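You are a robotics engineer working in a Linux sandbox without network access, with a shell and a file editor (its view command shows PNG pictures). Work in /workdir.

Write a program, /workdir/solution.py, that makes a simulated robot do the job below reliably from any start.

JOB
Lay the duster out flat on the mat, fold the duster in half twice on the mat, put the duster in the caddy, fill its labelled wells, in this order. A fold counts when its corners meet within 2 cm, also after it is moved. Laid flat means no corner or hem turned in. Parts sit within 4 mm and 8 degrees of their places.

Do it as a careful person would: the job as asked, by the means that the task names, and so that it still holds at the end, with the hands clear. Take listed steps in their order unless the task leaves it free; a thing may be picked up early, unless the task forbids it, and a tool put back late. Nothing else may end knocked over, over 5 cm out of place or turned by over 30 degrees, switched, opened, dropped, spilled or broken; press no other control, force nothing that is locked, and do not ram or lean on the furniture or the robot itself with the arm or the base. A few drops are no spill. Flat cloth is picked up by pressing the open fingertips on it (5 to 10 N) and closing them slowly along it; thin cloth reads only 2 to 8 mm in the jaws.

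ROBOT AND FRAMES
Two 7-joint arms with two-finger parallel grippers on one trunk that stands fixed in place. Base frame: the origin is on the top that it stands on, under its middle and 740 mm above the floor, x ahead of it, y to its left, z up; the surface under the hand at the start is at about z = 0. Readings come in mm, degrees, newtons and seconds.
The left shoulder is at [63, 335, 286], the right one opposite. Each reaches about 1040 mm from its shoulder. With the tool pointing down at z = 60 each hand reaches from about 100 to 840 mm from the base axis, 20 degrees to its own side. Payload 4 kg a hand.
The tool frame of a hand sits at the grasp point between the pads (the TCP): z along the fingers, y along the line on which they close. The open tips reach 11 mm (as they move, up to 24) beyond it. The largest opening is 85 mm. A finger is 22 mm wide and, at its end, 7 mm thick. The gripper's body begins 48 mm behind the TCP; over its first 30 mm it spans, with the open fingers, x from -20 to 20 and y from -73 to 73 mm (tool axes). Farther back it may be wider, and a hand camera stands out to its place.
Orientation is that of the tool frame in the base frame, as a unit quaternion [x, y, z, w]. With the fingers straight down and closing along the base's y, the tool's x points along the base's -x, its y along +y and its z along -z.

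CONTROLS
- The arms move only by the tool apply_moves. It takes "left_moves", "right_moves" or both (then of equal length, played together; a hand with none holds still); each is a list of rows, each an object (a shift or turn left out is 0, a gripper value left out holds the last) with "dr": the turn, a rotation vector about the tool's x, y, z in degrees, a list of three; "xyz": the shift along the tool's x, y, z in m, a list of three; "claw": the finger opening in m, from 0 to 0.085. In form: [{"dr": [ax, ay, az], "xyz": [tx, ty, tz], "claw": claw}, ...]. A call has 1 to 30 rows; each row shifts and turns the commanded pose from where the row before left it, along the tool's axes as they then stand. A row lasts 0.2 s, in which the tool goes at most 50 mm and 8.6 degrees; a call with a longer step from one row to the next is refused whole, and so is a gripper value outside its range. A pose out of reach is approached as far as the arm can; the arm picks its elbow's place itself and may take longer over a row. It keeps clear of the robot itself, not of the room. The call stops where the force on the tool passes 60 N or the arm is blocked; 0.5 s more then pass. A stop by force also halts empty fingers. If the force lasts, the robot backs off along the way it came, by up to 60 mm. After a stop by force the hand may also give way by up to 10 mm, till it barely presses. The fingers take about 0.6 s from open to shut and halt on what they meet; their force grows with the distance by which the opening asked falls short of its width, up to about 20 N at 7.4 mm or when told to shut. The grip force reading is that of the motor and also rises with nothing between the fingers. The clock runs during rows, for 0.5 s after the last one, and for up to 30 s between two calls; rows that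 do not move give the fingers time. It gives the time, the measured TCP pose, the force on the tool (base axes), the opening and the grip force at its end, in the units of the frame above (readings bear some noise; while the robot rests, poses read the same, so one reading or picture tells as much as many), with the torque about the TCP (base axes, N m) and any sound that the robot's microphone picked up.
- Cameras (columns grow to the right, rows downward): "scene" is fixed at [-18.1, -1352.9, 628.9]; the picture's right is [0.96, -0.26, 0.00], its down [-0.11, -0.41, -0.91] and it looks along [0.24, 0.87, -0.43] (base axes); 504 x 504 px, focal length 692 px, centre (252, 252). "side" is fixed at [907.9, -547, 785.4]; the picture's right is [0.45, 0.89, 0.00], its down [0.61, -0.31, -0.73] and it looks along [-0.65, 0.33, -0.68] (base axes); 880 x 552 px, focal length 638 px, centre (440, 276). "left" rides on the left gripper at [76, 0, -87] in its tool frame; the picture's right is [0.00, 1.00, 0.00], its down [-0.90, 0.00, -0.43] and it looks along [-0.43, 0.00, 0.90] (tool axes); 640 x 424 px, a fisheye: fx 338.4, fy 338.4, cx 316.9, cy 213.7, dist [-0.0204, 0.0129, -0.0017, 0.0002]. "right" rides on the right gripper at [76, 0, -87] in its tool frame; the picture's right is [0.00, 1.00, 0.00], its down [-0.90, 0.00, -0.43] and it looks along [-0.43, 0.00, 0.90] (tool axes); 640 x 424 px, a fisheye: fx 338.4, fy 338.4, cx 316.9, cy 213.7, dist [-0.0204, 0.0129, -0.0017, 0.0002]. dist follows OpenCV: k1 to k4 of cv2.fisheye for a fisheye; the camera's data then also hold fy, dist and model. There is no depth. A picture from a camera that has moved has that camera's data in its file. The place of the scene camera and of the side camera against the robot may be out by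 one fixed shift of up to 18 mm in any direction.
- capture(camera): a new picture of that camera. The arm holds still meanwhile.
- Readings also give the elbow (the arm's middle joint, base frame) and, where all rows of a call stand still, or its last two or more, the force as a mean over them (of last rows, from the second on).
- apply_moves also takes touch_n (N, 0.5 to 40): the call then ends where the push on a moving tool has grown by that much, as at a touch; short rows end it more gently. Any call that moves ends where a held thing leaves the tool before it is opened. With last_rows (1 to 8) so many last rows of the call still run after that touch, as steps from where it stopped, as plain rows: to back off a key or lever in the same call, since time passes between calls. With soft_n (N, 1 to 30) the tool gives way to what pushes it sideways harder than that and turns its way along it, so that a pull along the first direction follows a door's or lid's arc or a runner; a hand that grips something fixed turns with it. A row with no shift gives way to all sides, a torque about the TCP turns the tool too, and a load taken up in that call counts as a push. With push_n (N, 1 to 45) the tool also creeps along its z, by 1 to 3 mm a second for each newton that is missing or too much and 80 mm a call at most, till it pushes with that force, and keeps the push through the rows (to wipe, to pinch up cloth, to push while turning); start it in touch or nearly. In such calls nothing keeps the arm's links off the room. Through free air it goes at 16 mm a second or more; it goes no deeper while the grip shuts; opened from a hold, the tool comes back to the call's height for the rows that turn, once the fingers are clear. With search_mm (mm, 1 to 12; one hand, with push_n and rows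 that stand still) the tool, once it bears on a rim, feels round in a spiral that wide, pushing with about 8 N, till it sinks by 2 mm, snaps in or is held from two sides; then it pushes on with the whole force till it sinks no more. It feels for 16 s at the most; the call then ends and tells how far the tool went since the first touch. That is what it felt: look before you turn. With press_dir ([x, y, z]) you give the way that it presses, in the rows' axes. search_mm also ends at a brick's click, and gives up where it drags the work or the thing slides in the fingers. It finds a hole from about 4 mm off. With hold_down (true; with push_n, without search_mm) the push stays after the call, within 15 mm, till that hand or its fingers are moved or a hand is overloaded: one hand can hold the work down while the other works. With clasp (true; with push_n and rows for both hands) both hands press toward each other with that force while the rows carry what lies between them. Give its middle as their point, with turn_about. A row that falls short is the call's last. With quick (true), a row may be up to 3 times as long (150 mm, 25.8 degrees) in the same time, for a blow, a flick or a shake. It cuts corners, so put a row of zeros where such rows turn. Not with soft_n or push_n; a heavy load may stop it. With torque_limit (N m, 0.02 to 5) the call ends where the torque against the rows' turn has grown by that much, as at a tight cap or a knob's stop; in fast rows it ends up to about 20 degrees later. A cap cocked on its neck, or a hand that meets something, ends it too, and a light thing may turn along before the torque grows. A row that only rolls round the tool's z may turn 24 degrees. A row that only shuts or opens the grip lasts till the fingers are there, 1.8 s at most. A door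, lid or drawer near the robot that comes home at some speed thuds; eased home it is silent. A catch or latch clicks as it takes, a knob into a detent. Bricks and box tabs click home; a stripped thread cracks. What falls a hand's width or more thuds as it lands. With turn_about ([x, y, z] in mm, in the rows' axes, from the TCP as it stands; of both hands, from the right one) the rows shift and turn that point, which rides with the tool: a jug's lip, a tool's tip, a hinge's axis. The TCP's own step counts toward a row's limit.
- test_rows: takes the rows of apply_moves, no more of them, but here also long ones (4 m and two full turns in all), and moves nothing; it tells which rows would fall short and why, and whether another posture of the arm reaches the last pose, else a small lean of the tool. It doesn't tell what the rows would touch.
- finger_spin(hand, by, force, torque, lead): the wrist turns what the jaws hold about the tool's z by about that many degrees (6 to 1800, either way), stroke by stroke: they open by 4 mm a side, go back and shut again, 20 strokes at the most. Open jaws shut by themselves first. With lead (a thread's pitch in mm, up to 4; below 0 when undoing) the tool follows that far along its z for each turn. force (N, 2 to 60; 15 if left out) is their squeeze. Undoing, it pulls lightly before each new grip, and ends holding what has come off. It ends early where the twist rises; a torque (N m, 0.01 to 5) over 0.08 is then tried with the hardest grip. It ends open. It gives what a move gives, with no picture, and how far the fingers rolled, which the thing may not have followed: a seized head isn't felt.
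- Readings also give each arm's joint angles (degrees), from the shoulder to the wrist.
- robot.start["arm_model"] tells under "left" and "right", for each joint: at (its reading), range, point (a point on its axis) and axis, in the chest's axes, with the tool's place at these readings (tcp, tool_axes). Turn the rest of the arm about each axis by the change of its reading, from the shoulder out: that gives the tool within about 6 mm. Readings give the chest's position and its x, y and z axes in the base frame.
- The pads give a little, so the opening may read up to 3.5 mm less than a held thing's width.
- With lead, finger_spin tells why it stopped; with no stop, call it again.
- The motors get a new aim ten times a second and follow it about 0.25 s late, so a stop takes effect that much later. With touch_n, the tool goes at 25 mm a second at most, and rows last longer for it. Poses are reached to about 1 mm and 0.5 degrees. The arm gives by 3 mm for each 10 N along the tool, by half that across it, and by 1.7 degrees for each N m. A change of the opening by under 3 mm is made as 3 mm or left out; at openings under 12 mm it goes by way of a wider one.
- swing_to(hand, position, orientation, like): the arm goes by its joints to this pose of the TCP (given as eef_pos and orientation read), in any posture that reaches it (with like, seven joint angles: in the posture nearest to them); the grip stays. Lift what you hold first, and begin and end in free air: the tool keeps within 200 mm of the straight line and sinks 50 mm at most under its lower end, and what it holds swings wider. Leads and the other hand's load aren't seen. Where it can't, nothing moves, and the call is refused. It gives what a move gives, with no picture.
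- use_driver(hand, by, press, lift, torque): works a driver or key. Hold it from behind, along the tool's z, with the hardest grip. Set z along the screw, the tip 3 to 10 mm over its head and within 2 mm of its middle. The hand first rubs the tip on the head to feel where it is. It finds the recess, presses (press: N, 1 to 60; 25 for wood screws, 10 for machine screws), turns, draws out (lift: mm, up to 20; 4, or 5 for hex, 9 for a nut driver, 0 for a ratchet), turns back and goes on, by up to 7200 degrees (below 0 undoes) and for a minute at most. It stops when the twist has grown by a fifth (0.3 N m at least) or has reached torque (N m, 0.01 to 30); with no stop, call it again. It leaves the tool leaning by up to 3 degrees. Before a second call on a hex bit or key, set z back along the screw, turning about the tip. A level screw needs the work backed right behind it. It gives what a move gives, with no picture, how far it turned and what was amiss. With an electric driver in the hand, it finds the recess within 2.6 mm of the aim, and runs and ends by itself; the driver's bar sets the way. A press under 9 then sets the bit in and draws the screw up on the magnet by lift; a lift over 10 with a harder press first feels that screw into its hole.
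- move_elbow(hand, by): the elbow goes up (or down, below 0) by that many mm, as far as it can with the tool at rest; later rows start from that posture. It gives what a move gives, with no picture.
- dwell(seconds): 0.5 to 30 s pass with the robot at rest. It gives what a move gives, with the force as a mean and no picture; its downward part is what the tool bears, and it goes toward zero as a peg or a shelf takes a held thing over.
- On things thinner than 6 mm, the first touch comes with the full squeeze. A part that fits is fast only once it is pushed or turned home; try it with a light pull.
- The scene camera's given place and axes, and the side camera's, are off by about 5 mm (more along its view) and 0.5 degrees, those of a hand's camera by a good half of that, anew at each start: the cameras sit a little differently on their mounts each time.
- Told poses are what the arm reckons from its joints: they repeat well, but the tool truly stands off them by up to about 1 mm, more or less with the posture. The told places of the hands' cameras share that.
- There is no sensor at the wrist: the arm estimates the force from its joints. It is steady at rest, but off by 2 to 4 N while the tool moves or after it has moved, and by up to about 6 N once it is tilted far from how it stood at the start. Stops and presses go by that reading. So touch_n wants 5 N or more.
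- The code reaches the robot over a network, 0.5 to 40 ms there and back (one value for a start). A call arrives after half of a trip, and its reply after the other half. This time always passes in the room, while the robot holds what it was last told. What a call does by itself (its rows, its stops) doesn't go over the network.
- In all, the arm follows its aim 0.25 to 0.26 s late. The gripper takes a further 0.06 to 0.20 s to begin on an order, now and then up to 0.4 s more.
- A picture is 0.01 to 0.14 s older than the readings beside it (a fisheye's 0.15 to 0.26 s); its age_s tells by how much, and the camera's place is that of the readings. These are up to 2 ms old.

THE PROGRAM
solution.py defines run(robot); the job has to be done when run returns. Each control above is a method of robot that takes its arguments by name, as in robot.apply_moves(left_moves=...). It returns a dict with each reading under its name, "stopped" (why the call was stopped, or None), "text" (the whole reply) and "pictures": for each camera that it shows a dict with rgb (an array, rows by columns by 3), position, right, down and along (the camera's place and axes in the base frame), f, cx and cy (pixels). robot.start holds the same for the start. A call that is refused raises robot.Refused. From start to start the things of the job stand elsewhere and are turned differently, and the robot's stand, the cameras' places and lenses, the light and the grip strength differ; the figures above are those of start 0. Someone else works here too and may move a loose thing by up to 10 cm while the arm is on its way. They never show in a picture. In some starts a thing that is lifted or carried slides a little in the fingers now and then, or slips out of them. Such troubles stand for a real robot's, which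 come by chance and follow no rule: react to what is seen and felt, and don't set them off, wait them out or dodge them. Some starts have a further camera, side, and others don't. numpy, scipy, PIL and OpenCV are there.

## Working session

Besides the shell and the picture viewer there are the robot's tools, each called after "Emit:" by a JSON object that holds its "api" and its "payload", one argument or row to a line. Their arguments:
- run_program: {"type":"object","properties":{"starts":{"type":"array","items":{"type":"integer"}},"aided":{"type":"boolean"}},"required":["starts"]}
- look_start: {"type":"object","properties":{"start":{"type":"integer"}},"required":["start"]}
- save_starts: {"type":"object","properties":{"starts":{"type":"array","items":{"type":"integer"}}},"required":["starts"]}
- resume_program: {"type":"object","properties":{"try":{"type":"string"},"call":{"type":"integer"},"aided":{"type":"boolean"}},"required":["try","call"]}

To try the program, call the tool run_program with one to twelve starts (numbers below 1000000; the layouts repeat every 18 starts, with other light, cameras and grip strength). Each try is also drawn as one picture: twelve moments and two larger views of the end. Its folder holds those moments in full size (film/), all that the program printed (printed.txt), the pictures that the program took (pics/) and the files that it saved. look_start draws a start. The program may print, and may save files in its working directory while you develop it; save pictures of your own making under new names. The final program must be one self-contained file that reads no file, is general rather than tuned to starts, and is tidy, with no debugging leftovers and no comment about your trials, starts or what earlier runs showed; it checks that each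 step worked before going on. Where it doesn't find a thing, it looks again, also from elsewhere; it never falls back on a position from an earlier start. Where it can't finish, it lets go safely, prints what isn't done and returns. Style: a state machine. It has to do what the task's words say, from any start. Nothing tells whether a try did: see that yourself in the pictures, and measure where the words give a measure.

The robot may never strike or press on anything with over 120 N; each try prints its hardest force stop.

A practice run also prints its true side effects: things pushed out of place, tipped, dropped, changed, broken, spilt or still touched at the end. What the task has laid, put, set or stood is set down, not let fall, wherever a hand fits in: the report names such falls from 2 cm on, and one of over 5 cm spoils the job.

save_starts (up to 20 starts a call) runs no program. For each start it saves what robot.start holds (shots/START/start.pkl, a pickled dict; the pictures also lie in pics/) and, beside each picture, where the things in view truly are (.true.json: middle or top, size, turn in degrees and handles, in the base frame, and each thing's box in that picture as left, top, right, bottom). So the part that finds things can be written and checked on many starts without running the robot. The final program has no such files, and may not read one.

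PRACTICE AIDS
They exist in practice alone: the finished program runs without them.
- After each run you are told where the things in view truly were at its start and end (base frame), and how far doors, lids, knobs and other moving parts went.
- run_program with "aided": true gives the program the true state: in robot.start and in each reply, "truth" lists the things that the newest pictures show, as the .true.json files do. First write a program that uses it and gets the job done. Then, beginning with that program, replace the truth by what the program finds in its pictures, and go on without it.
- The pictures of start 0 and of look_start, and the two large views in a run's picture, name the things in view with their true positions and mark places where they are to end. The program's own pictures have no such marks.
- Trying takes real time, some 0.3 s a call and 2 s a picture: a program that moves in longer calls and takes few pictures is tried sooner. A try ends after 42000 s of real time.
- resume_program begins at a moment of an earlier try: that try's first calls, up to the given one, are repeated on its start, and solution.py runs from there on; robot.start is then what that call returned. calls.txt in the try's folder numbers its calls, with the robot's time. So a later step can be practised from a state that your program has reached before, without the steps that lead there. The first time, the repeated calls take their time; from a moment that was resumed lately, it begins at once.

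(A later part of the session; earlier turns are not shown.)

```bash
cd /workdir && cat src/p2_view.py src/p3_items.py
```

```text
# ---------------------------------------------------------------- pictures

class View:
    """A picture of a hand camera, placed in the work frame.

    mount is how the camera truly sits: a shift (mm) and a turn (degrees) in its own axes.
    white is the colour of the lit table, by which the colours are divided.
    """

    def __init__(self, picture, frame, mount=np.zeros(6), white=np.ones(3)):
        self.picture = picture
        told = Rotation.from_matrix(np.array([picture["right"], picture["down"], picture["along"]]).T)
        self.place = frame.from_base(picture["position"] + told.apply(mount[:3]))
        self.axes = (frame.turn.inv() * told * Rotation.from_rotvec(mount[3:], degrees=True)).as_matrix()
        self.focal = np.array([picture["f"], picture.get("fy", picture["f"])])
        self.centre = np.array([picture["cx"], picture["cy"]])
        self.white = np.asarray(white, np.float32)

    def rgb(self):
        return cv2.GaussianBlur(np.asarray(self.picture["rgb"], np.float32), (0, 0), 0.7) / self.white

    def _radius(self, angle):
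        """How far from the centre, in focal lengths, a ray at this angle to the axis lands."""
        if self.picture.get("model") != "fisheye":
            return np.tan(np.minimum(angle, 1.4))
        return angle * np.polyval([*self.picture["dist"][::-1], 1.0], angle ** 2)

    def pixels(self, points):
        local = (np.asarray(points, float) - self.place) @ self.axes
        off = np.hypot(local[..., 0], local[..., 1]) + 1e-9
        scale = self._radius(np.arctan2(off, local[..., 2])) / off
        return self.centre + self.focal * local[..., :2] * scale[..., None]

    def rays(self, pixels):
        flat = (np.asarray(pixels, float) - self.centre) / self.focal
        off = np.linalg.norm(flat, axis=-1, keepdims=True) + 1e-12
        table = np.linspace(0, 1.4, 1400)
        angle = np.interp(off, self._radius(table), table)
        return np.concatenate([flat / off * np.sin(angle), np.cos(angle)], -1) @ self.axes.T

    def hits(self, pixels, z):
        """Where the rays through pixels meet the level z."""
        rays = self.rays(pixels)
        return self.place + rays * ((z - self.place[2]) / np.minimum(rays[..., 2:], -1e-3))

    def sample(self, layer, points, outside):
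        """What a layer of the picture holds where the points of a grid are seen."""
        pixels = self.pixels(points).astype(np.float32)
        return cv2.remap(layer, pixels, None, cv2.INTER_LINEAR, borderValue=(outside,) * 3)

    def colours(self, points):
        return self.sample(self.rgb, points, math.nan)

    def paints(self):
        """For each paint of the items, where the picture shows it."""
        red, green, blue = np.moveaxis(self.rgb, -1, 0)
        masks = {"red": (red > 1.7 * green) & (red > 1.5 * blue) & (red > 0.22),
                 "blue": (blue > 1.5 * green) & (blue > 1.9 * red) & (blue > 0.22),
                 "green": (green > 1.3 * red + 0.02) & (green > 1.2 * blue),
                 "wood": (red > 1.12 * green) & (red < 1.65 * green) & (blue > 0.55 * green)
                 & (blue < 0.92 * green) & (red > 0.27),
                 "dark": (self.rgb.max(-1) < 0.37) & (green < 1.3 * red + 0.02)}
        return {paint: cv2.GaussianBlur(mask.astype(np.float32), (0, 0), 1.0) for paint, mask in masks.items()}

    def aim(self, z=0.0):
        return self.hits(self.centre, z)


class Plan:
    """A square of a view redrawn as seen from straight above: rows along u, columns along v."""

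    def __init__(self, view, middle, reach, z, pitch=1.0):
        self.pitch, self.z = pitch, z
        self.corner = np.array(middle[:2], float) - reach
        cells = np.arange(int(2 * reach / pitch))
        self.points = self.place(np.stack(np.meshgrid(cells, cells, indexing="ij"), -1))
        self.rgb = view.colours(self.points)
        self.seen = ~np.isnan(self.rgb[..., 0])
        self.rgb[~self.seen] = 0

    def place(self, cells):
        level = self.corner + np.asarray(cells, float) * self.pitch
        return np.concatenate([level, np.full((*level.shape[:-1], 1), self.z)], -1)

    def outlines(self, mask):
        """The outlines of the patches of a mask as (area, points), the largest first."""
        found = cv2.findContours(mask.astype(np.uint8), cv2.RETR_EXTERNAL, cv2.CHAIN_APPROX_NONE)[0]
        return sorted(((cv2.contourArea(c) * self.pitch ** 2, self.place(c[:, 0, ::-1])) for c in found),
                      key=lambda patch: -patch[0])


def tidy(mask, size=3):
    disc = cv2.getStructuringElement(cv2.MORPH_ELLIPSE, (size, size))
    return cv2.morphologyEx(mask.astype(np.uint8), cv2.MORPH_OPEN, disc) > 0


def is_mat(rgb):
    red, green, blue = np.moveaxis(rgb, -1, 0)
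    return (green > 1.35 * red + 0.02) & (blue < 1.45 * green) & (green < 0.7)


def is_cloth(rgb):
    red, green, blue = np.moveaxis(rgb, -1, 0)
    return (blue < 0.8 * green - 0.02) & (red > 1.02 * green) & (red > 0.13)


def fit_line(points, tolerance=2.0):
    """The level line that most of the points lie on: a point of it, its direction, their share."""
    points = np.asarray(points, float)[:, :2]
    picks = points[np.linspace(0, len(points) - 1, min(len(points), 24)).astype(int)]
    best = np.ones(len(points), bool)
    count = 0
    for a, b in itertools.combinations(picks, 2):
        if span(a, b) > 8:
            near = np.abs((points - a) @ along(heading_of(b - a) + 90)[:2]) < tolerance
            if near.sum() > count:
                best, count = near, near.sum()
    middle = points[best].mean(0)
    return at(middle, 0), at(np.linalg.svd(points[best] - middle, full_matrices=False)[2][0], 0), best.mean()


def crossing(one, other):
    (a, da, _), (b, db, _) = one, other
    return a + da * np.cross(b - a, db)[2] / np.cross(da, db)[2]


def fit_sides(outline, depth):
    """Lines along the four sides of a four-sided outline, those facing about -v, +u, +v and -u."""
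    angle = wrap(cv2.minAreaRect(outline[:, :2].astype(np.float32))[2], 90)
    normals = np.array([along(angle + turn) for turn in (-90, 0, 90, 180)])
    heights = outline @ normals.T
    depths = heights.max(0) - heights
    return [fit_line(outline[(depths.argmin(1) == side) & (depths[:, side] < depth)]) for side in range(4)]


def corners_of(sides):
    """The corners at (-u, -v), (+u, -v), (+u, +v) and (-u, +v)."""
    return np.array([crossing(sides[i - 1], sides[i]) for i in range(4)])


def find_mat(view):
    """The middle of the mat and the heading of an edge, or None."""
    plan = Plan(view, view.aim(), 600, MAT_TOP, 2.0)
    patches = [points for area, points in plan.outlines(tidy(is_mat(plan.rgb), 7)) if area > 20000]
    if not patches:
        return None
    sides = fit_sides(np.vstack(patches), 10)
    corners = corners_of(sides)
    edges = np.roll(corners, -1, 0) - corners
    lengths = np.linalg.norm(edges, axis=1)
    if lengths.min() < CLOTH or np.ptp(lengths) > 0.06 * lengths.max():
        return None
    first = heading_of(edges[0])
    return corners.mean(0), first + np.mean([wrap(heading_of(edge) - first, 90) for edge in edges])


# ---------------------------------------------------------------- the caddy

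class Caddy:
    """Where the caddy stands: the middle of its tray and the heading of its row of wells."""

    TRAY = 112.0                 # half the tray's inner width
    FLOOR, TOP = 4.0, 26.0
    ROW = 159.0                  # the wells' row lies this far to the left of the tray's middle
    WELLS = {"oil": (-85.8, 38.0), "polish": (-21.8, 55.0), "grease": (39.2, 32.0), "brush": (90.4, 29.0)}

    def __init__(self, middle, heading):
        self.middle, self.heading = at(middle, 0), heading

    def place(self, ahead, left, z=0.0):
        return self.middle + along(self.heading) * ahead + along(self.heading + 90) * left + UP * z

    def local(self, points):
        return (points - self.middle) @ np.array([along(self.heading), along(self.heading + 90), UP]).T

    def well(self, name):
        return self.place(self.WELLS[name][0], self.ROW, self.TOP)

    def distance(self, points):
        """The level distance of points from the caddy's outline, below 0 inside it."""
        over = np.abs(self.local(points)[..., :2] - [0, 39]) - [116, 155]
        return np.linalg.norm(np.maximum(over, 0), axis=-1) + np.minimum(over.max(-1), 0)

    @classmethod
    def through(cls, wells):
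        """The caddy that has its wells, two at least, at the given places."""
        offsets = [cls.WELLS[name][0] for name in wells]
        row, start = np.polyfit(offsets, np.array(list(wells.values())), 1)
        heading = heading_of(row)
        start += (row - along(heading)) * np.mean(offsets)
        return cls(start - along(heading + 90) * cls.ROW, heading)


def trace_disc(view, middle, diameter):
    """The middle of a level disc near a point that is darker than its surroundings, or None."""
    spokes = np.array([along(angle) for angle in np.arange(0, 360, 6.0)])
    terms = np.c_[spokes[:, :2], np.ones(len(spokes))]
    pixel = max(0.5, np.linalg.norm(view.place - middle) / view.focal[0])
    for width in (min(7.0, 0.3 * diameter), 2 + 1.5 * pixel):
        radii = diameter / 2 + np.arange(-width, width + 0.1, 0.2)
        grey = view.colours(middle + spokes[:, None] * radii[:, None]).min(-1)
        good = ~np.isnan(grey).any(1) & (grey[:, 0] < 0.65 * grey[:, -1])
        rise = ndimage.gaussian_filter1d(np.nan_to_num(grey), 3, axis=1, order=1, mode="nearest")
        peak = np.maximum(rise - 0.6 * rise.max(1, keepdims=True), 0) + 1e-12
        edge = peak @ radii / peak.sum(1)
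        for tolerance in (3.0, 2 * pixel, 1.4 * pixel, pixel):
            if good.mean() < 0.55:
                return None
            fit = np.linalg.lstsq(terms[good], edge[good], rcond=None)[0]
            good &= np.abs(terms @ fit - edge) < tolerance + span(fit, (0, 0)) ** 2 / diameter
        middle = middle + at(fit, 0)
    return middle if abs(2 * fit[2] - diameter) < 3 + 2 * pixel else None


def trace_wells(view, caddy):
    traced = {name: trace_disc(view, caddy.well(name), size) for name, (_, size) in Caddy.WELLS.items()}
    return {name: middle for name, middle in traced.items() if middle is not None}


def find_wells(view, least=3):
    """The middles of the open wells by name; empty where fewer than least are seen."""
    plan = Plan(view, view.aim(Caddy.TOP), 450, Caddy.TOP)
    grey = plan.rgb.mean(-1)
    around = cv2.morphologyEx(grey, cv2.MORPH_CLOSE, np.ones((65, 65), np.uint8))
    holes = []
    for share in (0.55, 0.4, 0.25):
        for area, points in plan.outlines(tidy(plan.seen & (grey < share * around), 9)):
            middle, radius = cv2.minEnclosingCircle(points[:, :2].astype(np.float32))
            if 11 < radius < 32 and area > 0.75 * math.pi * radius ** 2:
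                if all(span(middle, other) > 8 for other, _ in holes):
                    holes.append((at(middle, Caddy.TOP), 2 * radius))
    best = {}
    for pair in itertools.permutations(holes, 2):
        for names in itertools.combinations(Caddy.WELLS, 2):
            offsets, sizes = zip(*(Caddy.WELLS[name] for name in names))
            if (abs(span(pair[0][0], pair[1][0]) - (offsets[1] - offsets[0])) < 5
                    and all(abs(hole[1] - size) < 6 for hole, size in zip(pair, sizes))):
                traced = trace_wells(view, Caddy.through({n: hole[0] for n, hole in zip(names, pair)}))
                if len(traced) > len(best):
                    best = traced
    return best if len(best) >= least else {}


def calibrate(pictures, frame):
    """How the camera sits on its mount, from the wells seen from several sides, and the misfit in mm."""
    sightings = []
    for picture in pictures:
        view = View(picture, frame)
        wells = find_wells(view)
        if wells:
            sightings.append((picture, list(wells), view.pixels(list(wells.values()))))
            caddy = Caddy.through(wells)
    if len(sightings) < 3:
        return np.zeros(6), math.inf

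    def misses(unknown):
        moved = Caddy(caddy.middle[:2] + unknown[6:8], caddy.heading + unknown[8])
        found = [View(picture, frame, unknown[:6]).hits(pixels, Caddy.TOP) - [moved.well(n) for n in names]
                 for picture, names, pixels in sightings]
        return np.r_[np.vstack(found)[:, :2].ravel(), unknown[:6] * [0.15, 0.15, 0.1, 1, 1, 1]]

    best = optimize.least_squares(misses, np.zeros(9))
    return best.x[:6], math.sqrt(np.mean(best.fun[:-6] ** 2))


def table_colour(views, caddy):
    """The colour of the lit table behind the wells."""
    grid = np.array([[caddy.place(ahead, left) for ahead in range(-110, 111, 5)] for left in range(215, 300, 5)])
    colours = np.vstack([view.colours(grid).reshape(-1, 3) for view in views])
    colours = colours[~np.isnan(colours[:, 0])]
    light = colours.sum(1)
    low, high = np.percentile(light, [70, 90])
    return np.median(colours[(light >= low) & (light <= high)], 0)
# ---------------------------------------------------------------- the things for the wells

@dataclasses.dataclass(frozen=True)
class Item:
    """A round thing: its size, the height to grip it at and its painted bands."""

    width: float
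    height: float
    grip: float
    bands: tuple        # (paint, from, to, radius, whether its upper face shows)
    disc: tuple         # the height and diameter of the darker disc seen from straight above


ITEMS = {
    "polish": Item(52, 46, 48, (("blue", 8, 46, 26, True),), (46, 52)),
    "grease": Item(30, 80, 54, (("green", 2, 28, 15, False), ("dark", 61, 80, 15, True)), (80, 30)),
    "brush": Item(26, 106, 66, (("wood", 3, 63, 13, False), ("dark", 76, 106, 12.5, True)), (106, 25)),
    "oil": Item(35, 108, 62, (("red", 29, 57, 17.5, False), ("red", 77, 89, 7, True)), (88, 14)),
}


def unit(vectors):
    return vectors / (np.linalg.norm(vectors, axis=-1, keepdims=True) + 1e-9)


def band_contrast(view, band, feet, axes):
    """For each pose, how much more of a band's paint lies inside its outline than around it.

    Also gives the band's apparent size as a weight.
    """
    paint, start, end, radius, capped = band
    sight = view.place - (feet + axes * end)
    distance = np.linalg.norm(sight, axis=-1)
    facing = (sight * axes).sum(-1) / distance
    front = unit(sight - axes * (sight * axes).sum(-1, keepdims=True))
    frames = np.stack([front, np.cross(axes, front), axes], 1)

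    def painted(marks):
        return view.sample(view.paints[paint], feet[:, None] + np.array(marks) @ frames, 0.0).mean(1)

    def ring(size, angles, height):
        return [at(along(angle) * size, height) for angle in angles]

    heights = np.linspace(start + 2, end - 2, 4)
    weight = (end - start) * 2 * radius * np.sqrt(1 - np.minimum(facing ** 2, 1))
    total = weight * (painted([m for z in heights for m in ring(radius, (-55, -20, 20, 55), z)])
                      - painted([m for z in heights for m in ring(radius + 3.5, (-90, 90), z)]))
    if capped:
        face = math.pi * radius ** 2 * np.maximum(facing, 0)
        total += face * (painted(ring(radius - 3, range(0, 360, 45), end))
                         - painted(ring(radius + 3.5, range(90, 271, 30), end)))
        weight = weight + face
    return total / distance, weight / distance


def likeness(views, item, feet, axes):
    """How well, up to 1, the views show an item with its foot and axis at each of these poses."""
    def overall(shares):
        return (shares.mean(0) + shares.min(0)) / 2

    found = np.array([[band_contrast(view, band, feet, axes) for view in views] for band in item.bands])
    totals, weights = found[:, :, 0], found[:, :, 1]
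    return (overall(totals.sum(1) / (weights.sum(1) + 0.1)) + overall(totals / (weights + 0.1)).max(0)) / 2


def level_grid(middle, reach, pitch):
    steps = np.arange(-reach, reach + pitch / 2, pitch)
    return np.stack(np.meshgrid(steps, steps, [0.0]), -1).reshape(-1, 3) + middle


def find_standing(views, item, middle, reach):
    """The likeliest foot of an upright item within reach of a point, and its likeness."""
    for reach, pitch in ((reach, 4.0), (5.0, 0.5)):
        feet = level_grid(middle, reach, pitch)
        scores = np.concatenate([likeness(views, item, some, np.tile(UP, (len(some), 1)))
                                 for some in np.array_split(feet, len(feet) // 8000 + 1)])
        near = (scores > scores.max() - 0.03) & (np.linalg.norm(feet - feet[scores.argmax()], axis=1) < 6)
        middle = feet[near].mean(0)
    return middle, scores.max()


# ---------------------------------------------------------------- room for the hand

def box_points(middle, half):
    axes = [np.linspace(-size, size, int(size / 5) + 2) for size in half]
    grid = np.stack(np.meshgrid(*axes), -1).reshape(-1, 3)
    return grid[np.isclose(np.abs(grid), half).any(1)] + middle


@functools.cache
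def hand_points(gap):
    """Points on the outside of a hand, in its tool frame."""
    wrist = [at(along(angle) * 44, z) for angle in range(0, 360, 20) for z in range(-330, -90, 15)]
    fingers = [box_points([0, side * (gap / 2 + 5), -8], [11, 5, 31]) for side in (-1, 1)]
    return np.vstack([*fingers, wrist, box_points([0, 0, -42], [15, 40 + gap / 3, 10]),
                      box_points([0, 0, -76], [20, 64 + gap / 9, 26]), box_points([81, 0, -97], [25, 21, 20]),
                      box_points([58, 0, -128], [22, 8, 22]), box_points([56, 0, -195], [18, 47, 20])])


def item_points(item):
    """Points on the outside of an item that stands at the origin."""
    return np.array([at(along(angle) * item.width / 2, z) for angle in range(0, 360, 30)
                     for z in np.linspace(0, item.height, 6)])


def room(points, posts, caddy, heap):
    """The least distance of points from upright posts (foot, radius, height), the caddy and the wall.

    heap is how high the duster rises in the caddy's tray.
    """
    def outside(level, above):
        return np.where((level > 0) & (above > 0), np.hypot(level, above), np.maximum(level, above)).min()

    heights = points[:, 2]
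    gaps = [outside(np.linalg.norm((points - foot)[:, :2], axis=1) - radius, heights - height)
            for foot, radius, height in posts]
    in_tray = np.abs(caddy.local(points)[:, :2]).max(1) - Caddy.TRAY
    return min(*gaps, outside(caddy.distance(points), heights - Caddy.TOP), outside(in_tray, heights - heap),
               WALL - points[:, 1].max())
```

```bash
cd /workdir && cat src/p4_cloth.py src/p5_job.py; cat src/harness.py build.py sl.sh
```

```text
# ---------------------------------------------------------------- the duster

class Shape:
    """The duster's outline from above, with the four-sided figure that fits it best."""

    def __init__(self, area, outline):
        self.area, self.outline = area, outline
        self.corners = corners_of(fit_sides(outline, 45))
        self.middle = self.corners.mean(0)
        self.sides = np.linalg.norm(np.roll(self.corners, -1, 0) - self.corners, axis=1)
        self.missing = np.array([np.linalg.norm((outline - c)[:, :2], axis=1).min() for c in self.corners])

    def measures(self, length, width, tolerance):
        """Whether it is a whole rectangle of this size along u and v."""
        return (np.abs(self.sides - [length, width] * 2).max() < tolerance
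                and self.area > 0.9 * length * width)


def cloth_mask(plan):
    mask = tidy(is_cloth(plan.rgb), 3)
    return cv2.morphologyEx(mask.astype(np.uint8), cv2.MORPH_CLOSE, np.ones((5, 5), np.uint8)) > 0


def find_cloth(view, middle, reach, z):
    """The shape of the duster, lying at about height z, or None."""
    plan = Plan(view, middle, reach, z)
    patches = plan.outlines(cloth_mask(plan))
    return Shape(*patches[0]) if patches and patches[0][0] > 6000 else None


def cloth_tip(view, middle, reach, z, heading):
    """The point of the duster near a place that lies farthest toward a heading, or None."""
    plan = Plan(view, middle, reach, z, 0.7)
    patches = [points for area, points in plan.outlines(cloth_mask(plan)) if area > 200]
    if not patches:
        return None
    points = np.vstack(patches)
    tip = points[np.argmax(points @ along(heading))]
    return tip if np.abs(tip - middle)[:2].max() < reach - 3 else None


def across(roll, lean_u, lean_v=0.0):
    """Jaws closing along u and the camera toward +v, then leant toward +u and +v and rolled."""
    return tip_over(90, lean_v) * down(90, lean_u, 0) * Rotation.from_euler("z", -roll, degrees=True)


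# The second fold turns the strip's end over like a page.  Each entry gives the fingertips' distance
# along u from the fold, their height, and the arguments of across.
PAGE = {
    "right": [(135, 45, 5, 50, 0), (105, 75, 15, 42, -5), (60, 105, 32, 18, -10), (0, 120, 40, -15, -10),
              (-65, 98, 30, -38, -8), (-112, 55, 20, -45, -5), (-143, 15, 12, -45, 0)],
    "left": [(135, 45, 0, -10, 0), (105, 70, 0, -12, 0), (62, 100, 0, -10, 0), (10, 115, 0, -5, 0),
             (-55, 95, 0, -5, 0), (-106, 55, 0, -5, 0), (-143, 15, 0, -5, 0)],
}
PAGE_V = {"right": 18.0, "left": 132.0}        # each hand's distance from the hems


def page_poses(corner, first, last):
    """Both hands' poses on a part of the way over, given the hems' corner that lies still."""
    return {hand: [by_tips([corner[0] + CLOTH / 2 + u, corner[1] + PAGE_V[hand], z], across(*angles))
                   for u, z, *angles in PAGE[hand][first:last]] for hand in HANDS}


def side_by_side(middle, heading, distance, left, right):
    """Poses for the two hands' fingertips on a level line, the right one toward the heading."""
    half = along(heading) * distance / 2
    return by_tips(middle - half, left), by_tips(middle + half, right)


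def both(pairs):
    """Pairs of poses as the arguments of a move."""
    return dict(zip(HANDS, map(list, zip(*pairs))))
# ---------------------------------------------------------------- the job

HOVER = 155.0                                  # a TCP height at which a hand clears all the items
SPOTS = [np.array([u, v, 0.0]) for u in range(590, 330, -12) for v in (305, 320, 335)]


class Job:
    """The state machine.  Each state does one step, checks it and names the next state."""

    def __init__(self, robot):
        self.arms = Arms(robot)
        self.mount = np.zeros(6)
        self.white = np.ones(3)
        self.caddy = None
        self.feet = {}              # where the items stand
        self.shape = None           # the duster as last seen
        self.stage = 0              # steps done with the duster: laid flat, folded, folded again, put in
        self.filled = []

    def run(self, state="survey"):
        while state != "done":
            state = getattr(self, state)()

    # ---- looking

    def picture(self):
        return self.arms.robot.capture(camera="right")["pictures"]["right"]

    def view(self, picture=None):
        return View(picture or self.picture(), self.arms.frame, self.mount, self.white)

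    def view_from(self, *poses, **others):
        """Take the right hand, open, through the poses and look."""
        self.arms.move(right=[(*pose, 85) for pose in poses], rest=1, **others)
        return self.view()

    def overhead(self, middle, height):
        """The pose from which the picture is centred on a place and the fingers hide little."""
        return by_camera(at(middle, height), down(90, -13))

    def survey(self):
        """Find the caddy, check the camera against its wells, and find the mat and the items."""
        arms = self.arms
        pictures = [arms.robot.start["pictures"]["right"]]
        wells = find_wells(self.view(pictures[0]))
        if not wells:
            raise Trouble("the caddy was not found")
        caddy = Caddy.through(wells)
        row = caddy.place(0, Caddy.ROW)
        out = heading_of(row - arms.foot("right"))
        ahead = out + wrap(caddy.heading - out, 180)
        aside = heading_of(arms.place("left") - arms.foot("left")) - 8
        arms.go(left=(at(arms.foot("left") + along(aside) * 300, 330), down(aside)),
                right=(at(row, 150), down(ahead - 90)), rest=1)
        pictures.append(self.picture())
        for turn, height in ((10, 300), (90, 150)):
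            pictures.append(self.view_from((at(row, height), down(ahead + turn))).picture)
        self.mount, misfit = calibrate(pictures, arms.frame)
        if misfit > 0.8:
            raise Trouble("the pictures of the wells do not agree")
        caddy = Caddy.through(find_wells(self.view(pictures[-1])))
        self.white = table_colour([self.view(picture) for picture in pictures[1:]], caddy)

        arms.raise_elbow("right")
        toward = heading_of(caddy.middle)
        lookout = along(toward) * 270 + along(toward + 90) * 60
        view = self.view_from(by_camera(at(lookout, 470), down(toward + 90, -13)))
        mat = find_mat(view)
        if mat is None:
            raise Trouble("the mat was not found")
        toward = heading_of(caddy.middle - mat[0])
        arms.frame = Frame(mat[0], toward + wrap(mat[1] - toward, 90))
        self.caddy = Caddy.through(find_wells(self.view(pictures[-1])))
        arms.raise_elbow("left", 20)
        self.find_items([self.view(pictures[2]), self.view(view.picture)])
        return "clear_way"

    def find_items(self, views):
        views.append(self.view_from(by_camera([470, 0, 340], down(10, 8))))
        for name, item in ITEMS.items():
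            foot, score = find_standing(views, item, np.array([330.0, 40, 0]), 320)
            if score < 0.3:
                raise Trouble(f"the {name} was not found")
            self.feet[name] = foot

    # ---- moving the items

    def posts(self, but):
        """The upright things that the hand has to keep clear of."""
        items = [(foot, ITEMS[name].width / 2, ITEMS[name].height + 4)
                 for name, foot in self.feet.items() if name != but]
        return items + [(self.arms.foot("right"), 55, 340), (self.arms.frame.from_base([0, 0, 0]), 80, 900)]

    def room_at(self, pose, name, gap, load=None):
        """How much room the right hand has at a pose, with the points of a load in its tool frame."""
        points = hand_points(round(gap)) if load is None else np.vstack([hand_points(round(gap)), load])
        return room(pose[0] + pose[1].apply(points), self.posts(name), self.caddy, 58 if self.stage == 0 else 28)

    def best_pose(self, name, place, choices, least=3):
        """The reachable pose at a place with room for the open hand, from (cost, rotation) choices."""
        rooms = [self.room_at((place, rot), name, ITEMS[name].width + 20) for _, rot in choices]
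        for space, (_, rot) in sorted(zip(rooms, choices), key=lambda c: c[1][0] - min(c[0], 22)):
            if space > least and all(self.arms.reaches("right", (p, rot)) for p in (place, at(place, HOVER))):
                return place, rot
        return None

    def grasp_pose(self, name, least):
        foot = self.feet[name]
        out = heading_of(foot - self.arms.foot("right"))
        choices = [(0.12 * lean + 0.02 * abs(turn), down(out + turn, lean))
                   for lean in (0, 10, 20, 28, 36) for turn in range(-135, 136, 15)]
        return self.best_pose(name, at(foot, min(ITEMS[name].grip, ITEMS[name].height - 8)), choices, least)

    def spot_pose(self, name, grasp):
        """A pose in which the item, held as in grasp, stands on the free bench behind the caddy."""
        lean = math.degrees(attitude(grasp[1])[1][1])
        camera = attitude(grasp[1])[0]
        for spot in SPOTS:
            others = [span(spot, foot) for other, foot in self.feet.items() if other != name]
            if min(others) > 70 and self.caddy.distance(spot) > 75:
                choices = [(0.02 * abs(heading - camera), down(heading, lean)) for heading in range(-90, 200, 15)]
                pose = self.best_pose(name, at(spot, grasp[0][2]), choices)
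                if pose:
                    return pose
        raise Trouble(f"there is no free place for the {name}")

    def take(self, name, pose):
        arms, item = self.arms, ITEMS[name]
        arms.move(right=[(at(pose[0], HOVER), pose[1], item.width + 20), pose], step=35)
        arms.go(right=(None, None, 0), rest=1)
        if abs(arms.gap("right") - item.width) > 5:
            raise Trouble(f"the {name} is not in the hand")

    def carry(self, name, end):
        """Carry the held item to above a pose, as low as the things on the way allow."""
        arms, item = self.arms, ITEMS[name]
        start = arms.pose("right")
        load = start[1].inv().apply(item_points(item) - UP * start[0][2])
        base = max(start[0][2] + 14, end[0][2])
        for lift, bend in itertools.product((0, 28, 60, 110), (0, 1)):
            way = [(at(place, base + lift), rot) for place, rot in (start, end)]
            if bend:
                way.insert(1, (at([start[0][0], end[0][1] - 20], base + lift),
                               arms.between("right", *way)(0.6)[1]))
            poses = [arms.between("right", *leg)(share) for leg in zip(way, way[1:])
                     for share in np.linspace(0, 1, 12)]
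            rooms = [self.room_at(pose, name, item.width, load) for pose in poses]
            if min(rooms) >= min(12, rooms[0], rooms[-1]):
                break
        arms.move(right=way + [(at(end[0], base), end[1])], step=35, rest=1)
        if abs(arms.gap("right") - item.width) > 5:
            raise Trouble(f"the {name} has left the hand")

    def let_go(self, name):
        arms = self.arms
        arms.go(right=(None, None, ITEMS[name].width + 18), rest=1)
        arms.go(right=(at(arms.place("right"), HOVER), None), step=35)

    def clear_way(self):
        """Stand one item that is in the duster's way behind the caddy."""
        arms = self.arms
        waiting = [name for name, foot in self.feet.items() if foot[1] < 285 or foot[0] < 320]
        if not waiting:
            return "spread"
        for least, name in itertools.product((14, 2), sorted(waiting, key=lambda name: -self.feet[name][1])):
            grasp = self.grasp_pose(name, least)
            if grasp:
                break
        else:
            raise Trouble("no item can be reached")
        arms.go(right=(at(grasp[0], HOVER), grasp[1], 85), rest=1)
        arms.raise_elbow("right")
        foot, score = find_standing([self.view()], ITEMS[name], self.feet[name], 130)
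        if score < 0.3:
            self.find_items([self.view_from(self.overhead([130, 60], 470))])
            return "clear_way"
        moved, self.feet[name] = span(foot, self.feet[name]), foot
        if moved > 8:
            return "clear_way"
        grasp = at(foot, grasp[0][2]), grasp[1]
        spot = self.spot_pose(name, grasp)
        self.take(name, grasp)
        self.carry(name, spot)
        arms.shift(right=-UP * 24, step=4, touch_n=6)
        self.let_go(name)
        self.feet[name] = at(spot[0], 0)
        return "clear_way"

    # ---- the duster

    def holding(self, *hands):
        for hand in hands:
            if self.arms.gap(hand) < 0.7:
                raise Trouble(f"the {hand} hand has no cloth")

    def tray_corners(self):
        """Look into the tray; give the duster's two corners on the mat's side in the tray's frame."""
        caddy = self.caddy
        view = self.view_from(by_camera(caddy.place(-20, 30, 300), down(caddy.heading + 25, -8)))
        wells = find_wells(view, 2)
        if not wells:
            raise Trouble("the caddy was not found")
        caddy = self.caddy = Caddy.through(wells)
        tips = [cloth_tip(view, caddy.place(-85, side * 85), 62, 8, caddy.heading + side * 135) for side in (1, -1)]
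        if any(tip is None for tip in tips):
            raise Trouble("the duster's corners were not found")
        return [caddy.local(tip) for tip in tips]

    def spread(self):
        """Lift the duster out by two neighbouring corners and draw it down flat onto the mat."""
        arms = self.arms
        left, right = self.tray_corners()
        arms.raise_elbow("right", 20)
        caddy = self.caddy
        place = caddy.place(max(right[0] + 18, -92), max(right[1] + 22, -85), 8)
        rot = down(caddy.heading + 20, 10, caddy.heading)
        arms.move(right=[(*by_tips(place + UP * 60, rot, 24), 24), by_tips(place, rot, 24)])
        arms.pinch(["right"], 24, 7)
        self.holding("right")
        place = caddy.place(max(left[0] + 12, -93), min(left[1] - 15, 88), 8)
        rot = next((rot for rot in (down(caddy.heading, -lean) for lean in range(14, 36, 4))
                    if arms.reaches("left", (at(place, 100), rot))), down(caddy.heading, -34))
        arms.move(left=[(place + [-110, 50, 200], rot, 26), by_tips(place + UP * 60, rot, 26), by_tips(place, rot, 26)])
        arms.pinch(["left"], 26, 7)
        self.holding(*HANDS)

        arms.shift(left=UP * 75, right=UP * 75, step=25)
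        level = (arms.place("left") + arms.place("right"))[1] / 2
        arms.move(step=30, rest=5, **both([
            side_by_side([370, 0.7 * level + 15, 206], -90, 220, down(0, -22), down(20, 10, 0)),
            side_by_side([345, 0.3 * level + 50, 336], -90, 270, down(0, -26), down(22)),
            side_by_side([330, 75, 396], -90, 293, down(-10, 28, 175), down(25, 5, 90))]))
        self.holding(*HANDS)
        arms.move(step=25, **both([
            side_by_side([330, 75, 341], -90, 293, down(-10, 26, 175), down(25, 5, 90)),
            side_by_side([280, 72, 296], -90, 297, down(-10, 22, 175), down(28, 12, 100)),
            side_by_side([95, 65, 146], -90, 300, down(-15, 10, 180), down(35, 25, 100))]))
        self.holding(*HANDS)
        arms.move(step=20, **both([side_by_side([-62, 50, 12], -90, 295, down(-20, 5, 90), down(40, 20, 150))]))
        arms.jaws(left=35, right=35)
        arms.shift(left=[10, 10, 120], right=[10, -5, 120])
        self.shape = self.see_cloth([90, 45], 480)
        if not self.shape.measures(CLOTH, CLOTH, 20):
            raise Trouble("the duster does not lie flat")
        self.stage = 1
        return "fold_once"

    def see_cloth(self, middle, height):
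        """Take the left hand aside and look down on the duster."""
        view = self.view_from(self.overhead(middle, height), left=[([-70, 270, 300], down(0), 85)])
        for hand in HANDS:
            self.arms.raise_elbow(hand, 20)
        shape = find_cloth(view, at(middle, 0), 300, MAT_TOP + 3)
        if shape is None:
            raise Trouble("the duster was not found")
        return shape

    def fold_once(self):
        """Lift the duster by the ends of its middle line and lay the two halves down together."""
        arms, corners = self.arms, self.shape.corners
        ends = (corners[0] + corners[3]) / 2, (corners[1] + corners[2]) / 2
        middle, heading, distance = sum(ends) / 2, heading_of(ends[1] - ends[0]), span(*ends) - 56
        rot = down(heading)
        places = [middle + along(heading) * side * distance / 2 for side in (-1, 1)]
        arms.go(right=(at(places[1], 170), rot, 36), left=(at(places[0] + [15, 60, 0], 190), rot, 36))
        arms.go(**{hand: by_tips(at(place, 6), rot, 36) for hand, place in zip(HANDS, places)})
        arms.pinch(HANDS, 36)
        self.holding(*HANDS)

        def line(*places):
            return both(side_by_side(place, 0, distance - 2, down(0), down(0)) for place in np.array(places, float))

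        arms.move(step=25, rest=4, **line((100, middle[1], 100), (105, middle[1], 195)))
        self.holding(*HANDS)
        arms.move(step=20, **line((105, 15, 195), (105, 20, 170), (105, 60, 150), (105, 90, 120),
                                  (105, 150, 65), (105, 208, 12)))
        arms.jaws(left=36, right=36)
        arms.shift(left=UP * 90, right=UP * 90)
        self.shape = self.see_cloth([105, 135], 330)
        if not self.shape.measures(CLOTH, CLOTH / 2 - 6, 18):
            raise Trouble("the first fold is not even")
        self.stage = 2
        return "fold_twice"

    def fold_twice(self):
        """Hold the strip's near end by both corners and turn it over onto the far end."""
        arms, corners = self.arms, self.shape.corners
        spine = at(corners[2], 0)
        outward = heading_of(corners[2] + corners[1] - corners[3] - corners[0])
        rot = down(88 + outward, 8, outward)
        place = spine - along(outward) * 8 - along(outward + 90) * 20
        arms.move(right=[([380, 90, 230], down(120, 25, 15)), (spine + [70, -72, 150], down(175, 50, 15))],
                  left=[([60, 240, 230], down(40), 44), (*by_tips(place + [-30, 0, 110], rot, 44), 44)])
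        arms.move(left=[by_tips(place + UP * 60, rot, 44), by_tips(place + UP * 12, rot, 44)])
        arms.pinch(["left"], 44, inward=-along(outward))
        self.holding("left")
        arms.go(left=by_tips(spine + [-44, -37, 118], down(88, 25, 215)), step=20)
        arms.go(right=(spine + [18, -72, 80], down(175, 50, 15), 80), step=20, rest=1)
        self.holding("left")
        tip = cloth_tip(self.view(), spine + [-14, -84, 0], 60, 6, 0)
        if tip is None:
            raise Trouble("the hanging corner was not found")
        rot = down(175, 50, 5)
        arms.move(right=[(at(tip + [22, 4, 0], 65), rot, 70), (at(tip + [-14, -4, 0], 33), rot)], step=15)
        arms.jaws(right=0)
        self.holding(*HANDS)

        corner = np.array([5.0, 67.0, 0.0])
        poses = page_poses(corner, 0, 1)
        arms.move(right=[([285, 105, 45], down(130, 50, 0)), *poses["right"]],
                  left=[by_tips([270, 200, 90], across(0, -22)), *poses["left"]], step=20)
        corner += [15, -8, 0]
        for first, last in ((1, 4), (4, 6)):
            arms.move(**page_poses(corner, first, last), step=20, rest=1)
            self.holding(*HANDS)
            seen = cloth_tip(self.view(), corner, 45, 8, -140)
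            corner = corner if seen is None else at(seen, 0)
        arms.move(**page_poses(corner, 6, 7), step=20)
        arms.jaws(left=24, right=20)
        arms.shift(left=[-48, 3, 8], right=[-45, 0, 18], step=15)
        arms.shift(left=[0, 30, 90], right=[0, -20, 50])
        self.shape = self.see_cloth([105, 135], 300)
        if not self.shape.measures(CLOTH / 2 - 4, CLOTH / 2 - 6, 18):
            raise Trouble("the second fold is not even")
        self.stage = 3
        return "put_in"

    def put_in(self):
        """Take the folded duster by the middle of its fold and draw it into the tray."""
        arms, corners = self.arms, self.shape.corners
        wells = find_wells(self.view_from(self.overhead(self.caddy.place(-90, 130), 300)))
        if not wells:
            raise Trouble("the caddy was not found")
        caddy = self.caddy = Caddy.through(wells)
        outward = heading_of(corners[2] - corners[1]) - 90
        place = at((corners[1] + corners[2]) / 2 - along(outward) * 8, 0)
        rot = down(outward + 90, 12, outward)
        arms.move(right=[(*by_tips(place + UP * 70, rot, 48), 48), by_tips(place + UP * 14, rot, 48)])
        arms.pinch(["right"], 48, inward=-along(outward))
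        self.holding("right")

        def over_tray(ahead, left, z, lean):
            return by_tips(caddy.place(ahead, left, z), down(caddy.heading + 90, lean, caddy.heading))

        side = np.clip(caddy.local(place)[1] * 0.33, -60, 60)
        turn = np.clip(heading_of(caddy.place(-190, side) - place) / 3, -15, 15)
        arms.move(right=[by_tips(at(arms.place("right") + along(turn * 2.2) * 54, 50), down(90 + turn, 15, turn)),
                         over_tray(-190, side, 70, 20), over_tray(-130, side / 12, 80, 25),
                         over_tray(-40, 0, 75, 25), over_tray(30, 0, 55, 25), over_tray(72, 0, 22, 25)], step=20)
        self.holding("right")
        arms.jaws(right=25)
        arms.shift(right=along(caddy.heading) * 15 + UP * 80)
        view = self.view_from(self.overhead(caddy.place(0, 40), 330))
        self.shape = find_cloth(view, caddy.middle, 250, 10)
        if self.shape is None or np.abs(caddy.local(self.shape.outline)[:, :2]).max() > Caddy.TRAY + 3:
            raise Trouble("the duster is not in the tray")
        self.stage = 4
        return "fill"

    # ---- the wells

    def fill(self):
        """Stand the next item in its well."""
        arms, caddy = self.arms, self.caddy
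        waiting = [name for name in ITEMS if name not in self.filled]
        if not waiting:
            return "done"
        name = waiting[0]
        item = ITEMS[name]
        choices = [(0.03 * abs(turn), down(caddy.heading + turn)) for turn in range(-75, 196, 15)]
        grasp = self.best_pose(name, at(self.feet[name], item.grip), choices)
        if grasp is None:
            raise Trouble(f"the {name} cannot be reached")
        view = self.view_from(by_camera(at(self.feet[name], HOVER + 87), grasp[1]))
        top = trace_disc(view, at(self.feet[name], item.disc[0]), item.disc[1])
        if top is None:
            raise Trouble(f"the {name} was not found")
        above = at(top, HOVER), grasp[1]
        arms.go(right=(*above, item.width + 20))
        self.take(name, (at(top, item.grip), grasp[1]))
        place, rot = arms.pose("right")
        offset = (top - place) @ rot.apply([1, 0, 0])

        rot = down(caddy.heading)
        self.carry(name, (at(caddy.well(name) + along(caddy.heading + 90) * 62, item.grip + 40), rot))
        well = trace_disc(self.view(), caddy.well(name), Caddy.WELLS[name][1])
        if well is None:
            raise Trouble(f"the well for the {name} was not found")
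        aim = well - rot.apply([offset, 0, 0])
        arms.go(right=(at(aim, item.grip + 40), rot), step=25)
        arms.go(right=(at(aim, item.grip + 33), rot))
        arms.go(right=(at(aim, item.grip - 3), rot), step=4, touch_n=6)
        if arms.place("right")[2] > item.grip + 14:
            arms.call("apply_moves", right_moves=[{}] * 3, push_n=8, search_mm=5)
        if arms.place("right")[2] > item.grip + 14:
            raise Trouble(f"the {name} does not go into its well")
        self.let_go(name)
        self.feet[name] = at(well, 0)
        self.filled.append(name)
        return "fill"


def run(robot):
    Job(robot).run()
import pickle, time, json, traceback
STATE=None
_log=open('log.txt','w')
def log(*a): print(*a,file=_log,flush=True)
np.set_printoptions(precision=1,suppress=True,linewidth=200)
_UV=Frame((110,-103,0),-45)
class Spy:
    def __init__(s,r): s.r=r; s.start=r.start; s.Refused=r.Refused; s.n=0; s.last=r.start; s.truth={}; s.note(r.start)
    def note(s,L):
        for t in L.get('truth') or []: s.truth[t['name']+('_top' if 'top' in t else '')]=t
    def __getattr__(s,name):
        def f(**kw):
            t=time.time()
            try: L=getattr(s.r,name)(**kw)
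            except s.r.Refused as e:
                log('REFUSED',name,e); raise
            s.n+=1; s.note(L)
            if name=='capture':
                log(f'#{s.n} capture',kw['camera'],_dust(L))
                if L.get('truth'): json.dump(L['truth'],open(f'truth_{s.n:03d}.json','w'))
                return L
            if name=='test_rows': log(f'#{s.n} test',L['text'][:300]); return L
            s.last=L
            hs=[h for h in HANDS if h+'_moves' in kw or kw.get('hand')==h] or HANDS
            for h in hs:
                log(f"#{s.n} t={L['clock']:.1f} {name[:2]} {h[0]} {_UV.from_base(L[h+'_eef_pos'])} F={_UV.turn.inv().apply(L[h+'_wrist_force'])} gap={L[h+'_finger_gap']} J={np.round(L[h+'_joint angles']).astype(int)}",L['stopped'] or '')
            ex=[l for l in L['text'].split('\n') if not re.match(r'(clock|left_|right_|chest|truth)',l)]
            ex=' '.join(ex).strip()
            if ex: log('     >',ex[:400])
            d=_dust(L)
            if d and d!=getattr(s,'_d',None) : log('     ',d)
            s.__dict__['_d']=d
            return L
        if name.startswith('_'): raise AttributeError(name)
        return f
import re
def _dust(L):
    for t in L.get('truth') or []:
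        if t['name']=='duster':
            c=np.array(t['own_corners']);d=c[:,None]-c[None]
            return f"own {np.round(_UV.from_base(c)).astype(int).tolist()} D {np.linalg.norm(d[...,:2],axis=-1).max():.0f}/{np.linalg.norm(d,axis=-1).max():.0f} open {t['lies_open']} top {t['top_z']}"
    return ''
STOP=None; FIRST=None
def _wrap(name):
    f=globals()[name]
    def g(*a,**k):
        r=f(*a,**k)
        if name=='find_cloth' and r is not None: log('   cloth',np.round(r.corners[:,:2]).astype(int).tolist(),'sides',r.sides,'area',round(r.area/360**2,3),'miss',r.missing)
        elif name=='find_standing': log('   standing',a[1].width,r[0],round(r[1],2))
        elif name=='trace_disc':
            if sys._getframe(1).f_code.co_name not in('<dictcomp>','trace_wells'): log('   disc',a[1],r)
        else: log('  ',name,r)
        return r
    globals()[name]=g
import sys
for _n in('find_cloth','cloth_tip','find_standing','trace_disc','calibrate','find_mat'): _wrap(_n)
def _dump(job):
    d={k:v for k,v in job.__dict__.items() if k not in('arms',)}
    def pl(v): return ('obj',type(v).__name__,v.__dict__) if type(v).__name__ in('Caddy','Shape') else v
    return {k:pl(v) for k,v in d.items()},job.arms.frame.__dict__,job.model
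def make(robot):
    robot=Spy(robot); state='survey'
    if STATE:
        state,n,(d,fr,model)=pickle.loads(STATE); robot.start.update(model); robot.n=n
    job=Job(robot); job.model={k:robot.start[k] for k in('arm_model','chest position')}
    if STATE:
        for k,v in d.items():
            if isinstance(v,tuple) and v and isinstance(v[0],str) and v[0]=='obj': o=object.__new__(globals()[v[1]]); o.__dict__=v[2]; v=o
            setattr(job,k,v)
        job.arms.frame.__dict__=fr
    for nm in [n for n in STATES if hasattr(job,n)]:
        def w(f=getattr(job,nm),nm=nm):
            log(f'== {nm} after call {robot.n} rt={time.time()-T0:.0f} cpu={time.process_time():.0f}')
            d=_dump(job); d=({k:v for k,v in d[0].items() if not callable(v)},)+d[1:]
            pickle.dump((nm,robot.n,d),open(f'state_{robot.n:03d}_{nm}.pkl','wb'))
            if nm==STOP: return 'done'
            try: return f()
            except Trouble as t:
                log('!! TROUBLE',t)
                for c in ('side','right'):
                    if SNAP and c in CAMS: robot.capture(camera=c)
                raise
        setattr(job,nm,w)
    return job,FIRST or state
SNAP=True; CAMS=['right']
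STATES=['survey','clear_way','spread','fold_once','fold_twice','put_in','fill']
T0=time.time()
def run(robot):
    if 'side' in robot.start.get('pictures',{}) or STATE: CAMS.append('side')
    job,state=make(robot)
    try: job.run(state)
    except Trouble: pass
    except Exception: log(traceback.format_exc())
    log(f'== end rt={time.time()-T0:.0f}')
import sys,glob,os,pickle,re
# usage: build.py final | dev [harness] [state.pkl]
parts=''.join(open(f).read().rstrip('\n')+'\n\n\n' for f in sorted(glob.glob('/workdir/src/p*.py'))).rstrip('\n')+'\n'
open('/workdir/main.py','w').write(parts)
if sys.argv[1]=='final': out=parts
else:
    out=parts+'\n\n'+open('/workdir/src/harness.py').read()
    st=open(sys.argv[3],'rb').read() if len(sys.argv)>3 else None
    out+=f'\nSTATE={st!r}\n'
    if len(sys.argv)>2 and sys.argv[2]!='-': out+=open(sys.argv[2]).read()
open('/workdir/solution.py','w').write(out)
compile(out,'solution.py','exec')
# compact log: sl.sh RUN [grep-v pattern]
cat runs/$1/log.txt | grep -v 'joints allow' | sed -E 's/ +/ /g; s/\[ /[/g; s/capture right own.*/cap/' | cut -c1-${2:-150}
```

```bash
cd /workdir && ls runs | tail -8; sh sl.sh 074_start3 220 | tail -50; cat runs/074_start3/printed.txt | tail -20
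```

```text
072_start5
072_start6
072_start7
072_start8
073_start0
073_start3
074_start0
074_start3
== survey after call 0 rt=0 cpu=0
#1 t=3.9 ap l [-49.6 202.9 329.8] F=[2.3 -0.1 -0.8] gap=85.3 J=[67 -2 9 104 0 77 0] 
#1 t=3.9 ap r [474. 94.1 149.9] F=[2.5 -0.8 0.1] gap=85.3 J=[19 32 36 100 -22 56 -88] 
 own [[491, -186, 12], [677, -107, 5], [619, 43, 5], [397, -5, 5]] D 298/298 open 0.35 top 55.0
#2 cap
#3 t=7.3 ap r [473.9 93.2 299.3] F=[0.4 0.7 -2.9] gap=85.3 J=[5 20 15 84 -6 77 -2] 
#4 cap
#5 t=10.1 ap r [472.8 94.3 150. ] F=[2. 0. 0.3] gap=85.3 J=[-7 29 -2 98 1 52 70] 
#6 cap
 calibrate (array([0.6, 2.6, 3.8, -0. , 0.3, 0.2]), 0.14507198131011895)
#7 t=13.9 ap r [119.3 -18.2 367.4] F=[0.8 -1.3 0.2] gap=85.3 J=[-1 -33 -17 116 -15 84 26] 
#8 cap
 find_mat (array([108.8, -102.5, 0. ]), np.float64(44.80930565023822))
#9 t=17.1 ap r [383.1 -17. 265.1] F=[0.1 1.8 -0.4] gap=85.3 J=[-26 10 -15 105 -1 73 -24] 
#10 cap
 standing 52 [250.5 105. 0. ] 0.78
 standing 30 [288.6 -120.7 0. ] 0.54
 standing 26 [305.8 39.2 0. ] 0.83
 standing 35 [301.4 -186.9 0. ] 0.48
== clear_way after call 10 rt=19 cpu=3
#11 t=21.0 ap r [249. 104. 154.8] F=[1.6 -0.1 0.6] gap=85.3 J=[-6 19 -36 121 15 45 -1] 
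#12 cap
 standing 52 [250.8 103.8 0. ] 0.83
#13 t=22.7 ap r [250.9 102.2 38.2] F=[-0.4 1. 0.3] gap=72.1 J=[7 34 -20 129 31 22 -16] 
#14 t=24.0 ap r [250.7 102.2 38.4] F=[0.2 0.8 -0.1] gap=53.7 J=[7 34 -20 129 31 22 -16] 
#15 t=27.6 ap r [590. 303.5 52.9] F=[1.1 -1.8 -1.4] gap=53.7 J=[-3 67 -16 42 16 73 -9] 
#16 t=29.4 ap r [590.2 303.6 37.7] F=[-0.1 -0.6 0.6] gap=53.2 J=[-3 68 -16 43 16 71 -9] stopped in row 6 (right hand): the force on the tool changed by as much as was asked; the commanded pose now lies on the row's line,
#17 t=30.5 ap r [590. 303.5 37.6] F=[-0.1 -0.7 0.2] gap=69.9 J=[-3 68 -16 43 16 71 -9] 
#18 t=31.9 ap r [590.7 303.3 155.5] F=[0.8 -1.8 1.1] gap=69.9 J=[-2 62 -16 33 14 86 -7] 
== clear_way after call 18 rt=33 cpu=3
#19 t=34.6 ap r [303.6 37.8 155.1] F=[0.8 -0.2 -0.2] gap=85.3 J=[-14 13 -25 126 8 42 -9] 
#20 cap
 standing 26 [306.8 39.1 0. ] 0.83
#21 t=36.0 ap r [305.5 38.2 65.7] F=[2.8 2.1 0.4] gap=45.9 J=[-5 26 -16 133 19 23 -20] 
#22 t=37.7 ap r [306.3 38.2 66. ] F=[2. 1.4 0.2] gap=27.5 J=[-5 26 -16 132 19 23 -19] 
#23 t=41.5 ap r [516.5 300.5 79.4] F=[2.3 -0.3 0.5] gap=0.0 J=[1 57 -13 59 12 66 -28] stopped in row 17 (right hand): the held thing left the tool; the commanded pose is now the measured one
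!! TROUBLE a move was stopped: stopped in row 17 (right hand): the held thing left the tool; the commanded pose is now the measured one
#24 capture side own [[491, -186, 12], [677, -107, 5], [619, 43, 5], [397, -5, 5]] D 298/298 open 0.35 top 55.0
#25 cap
== end rt=44
```

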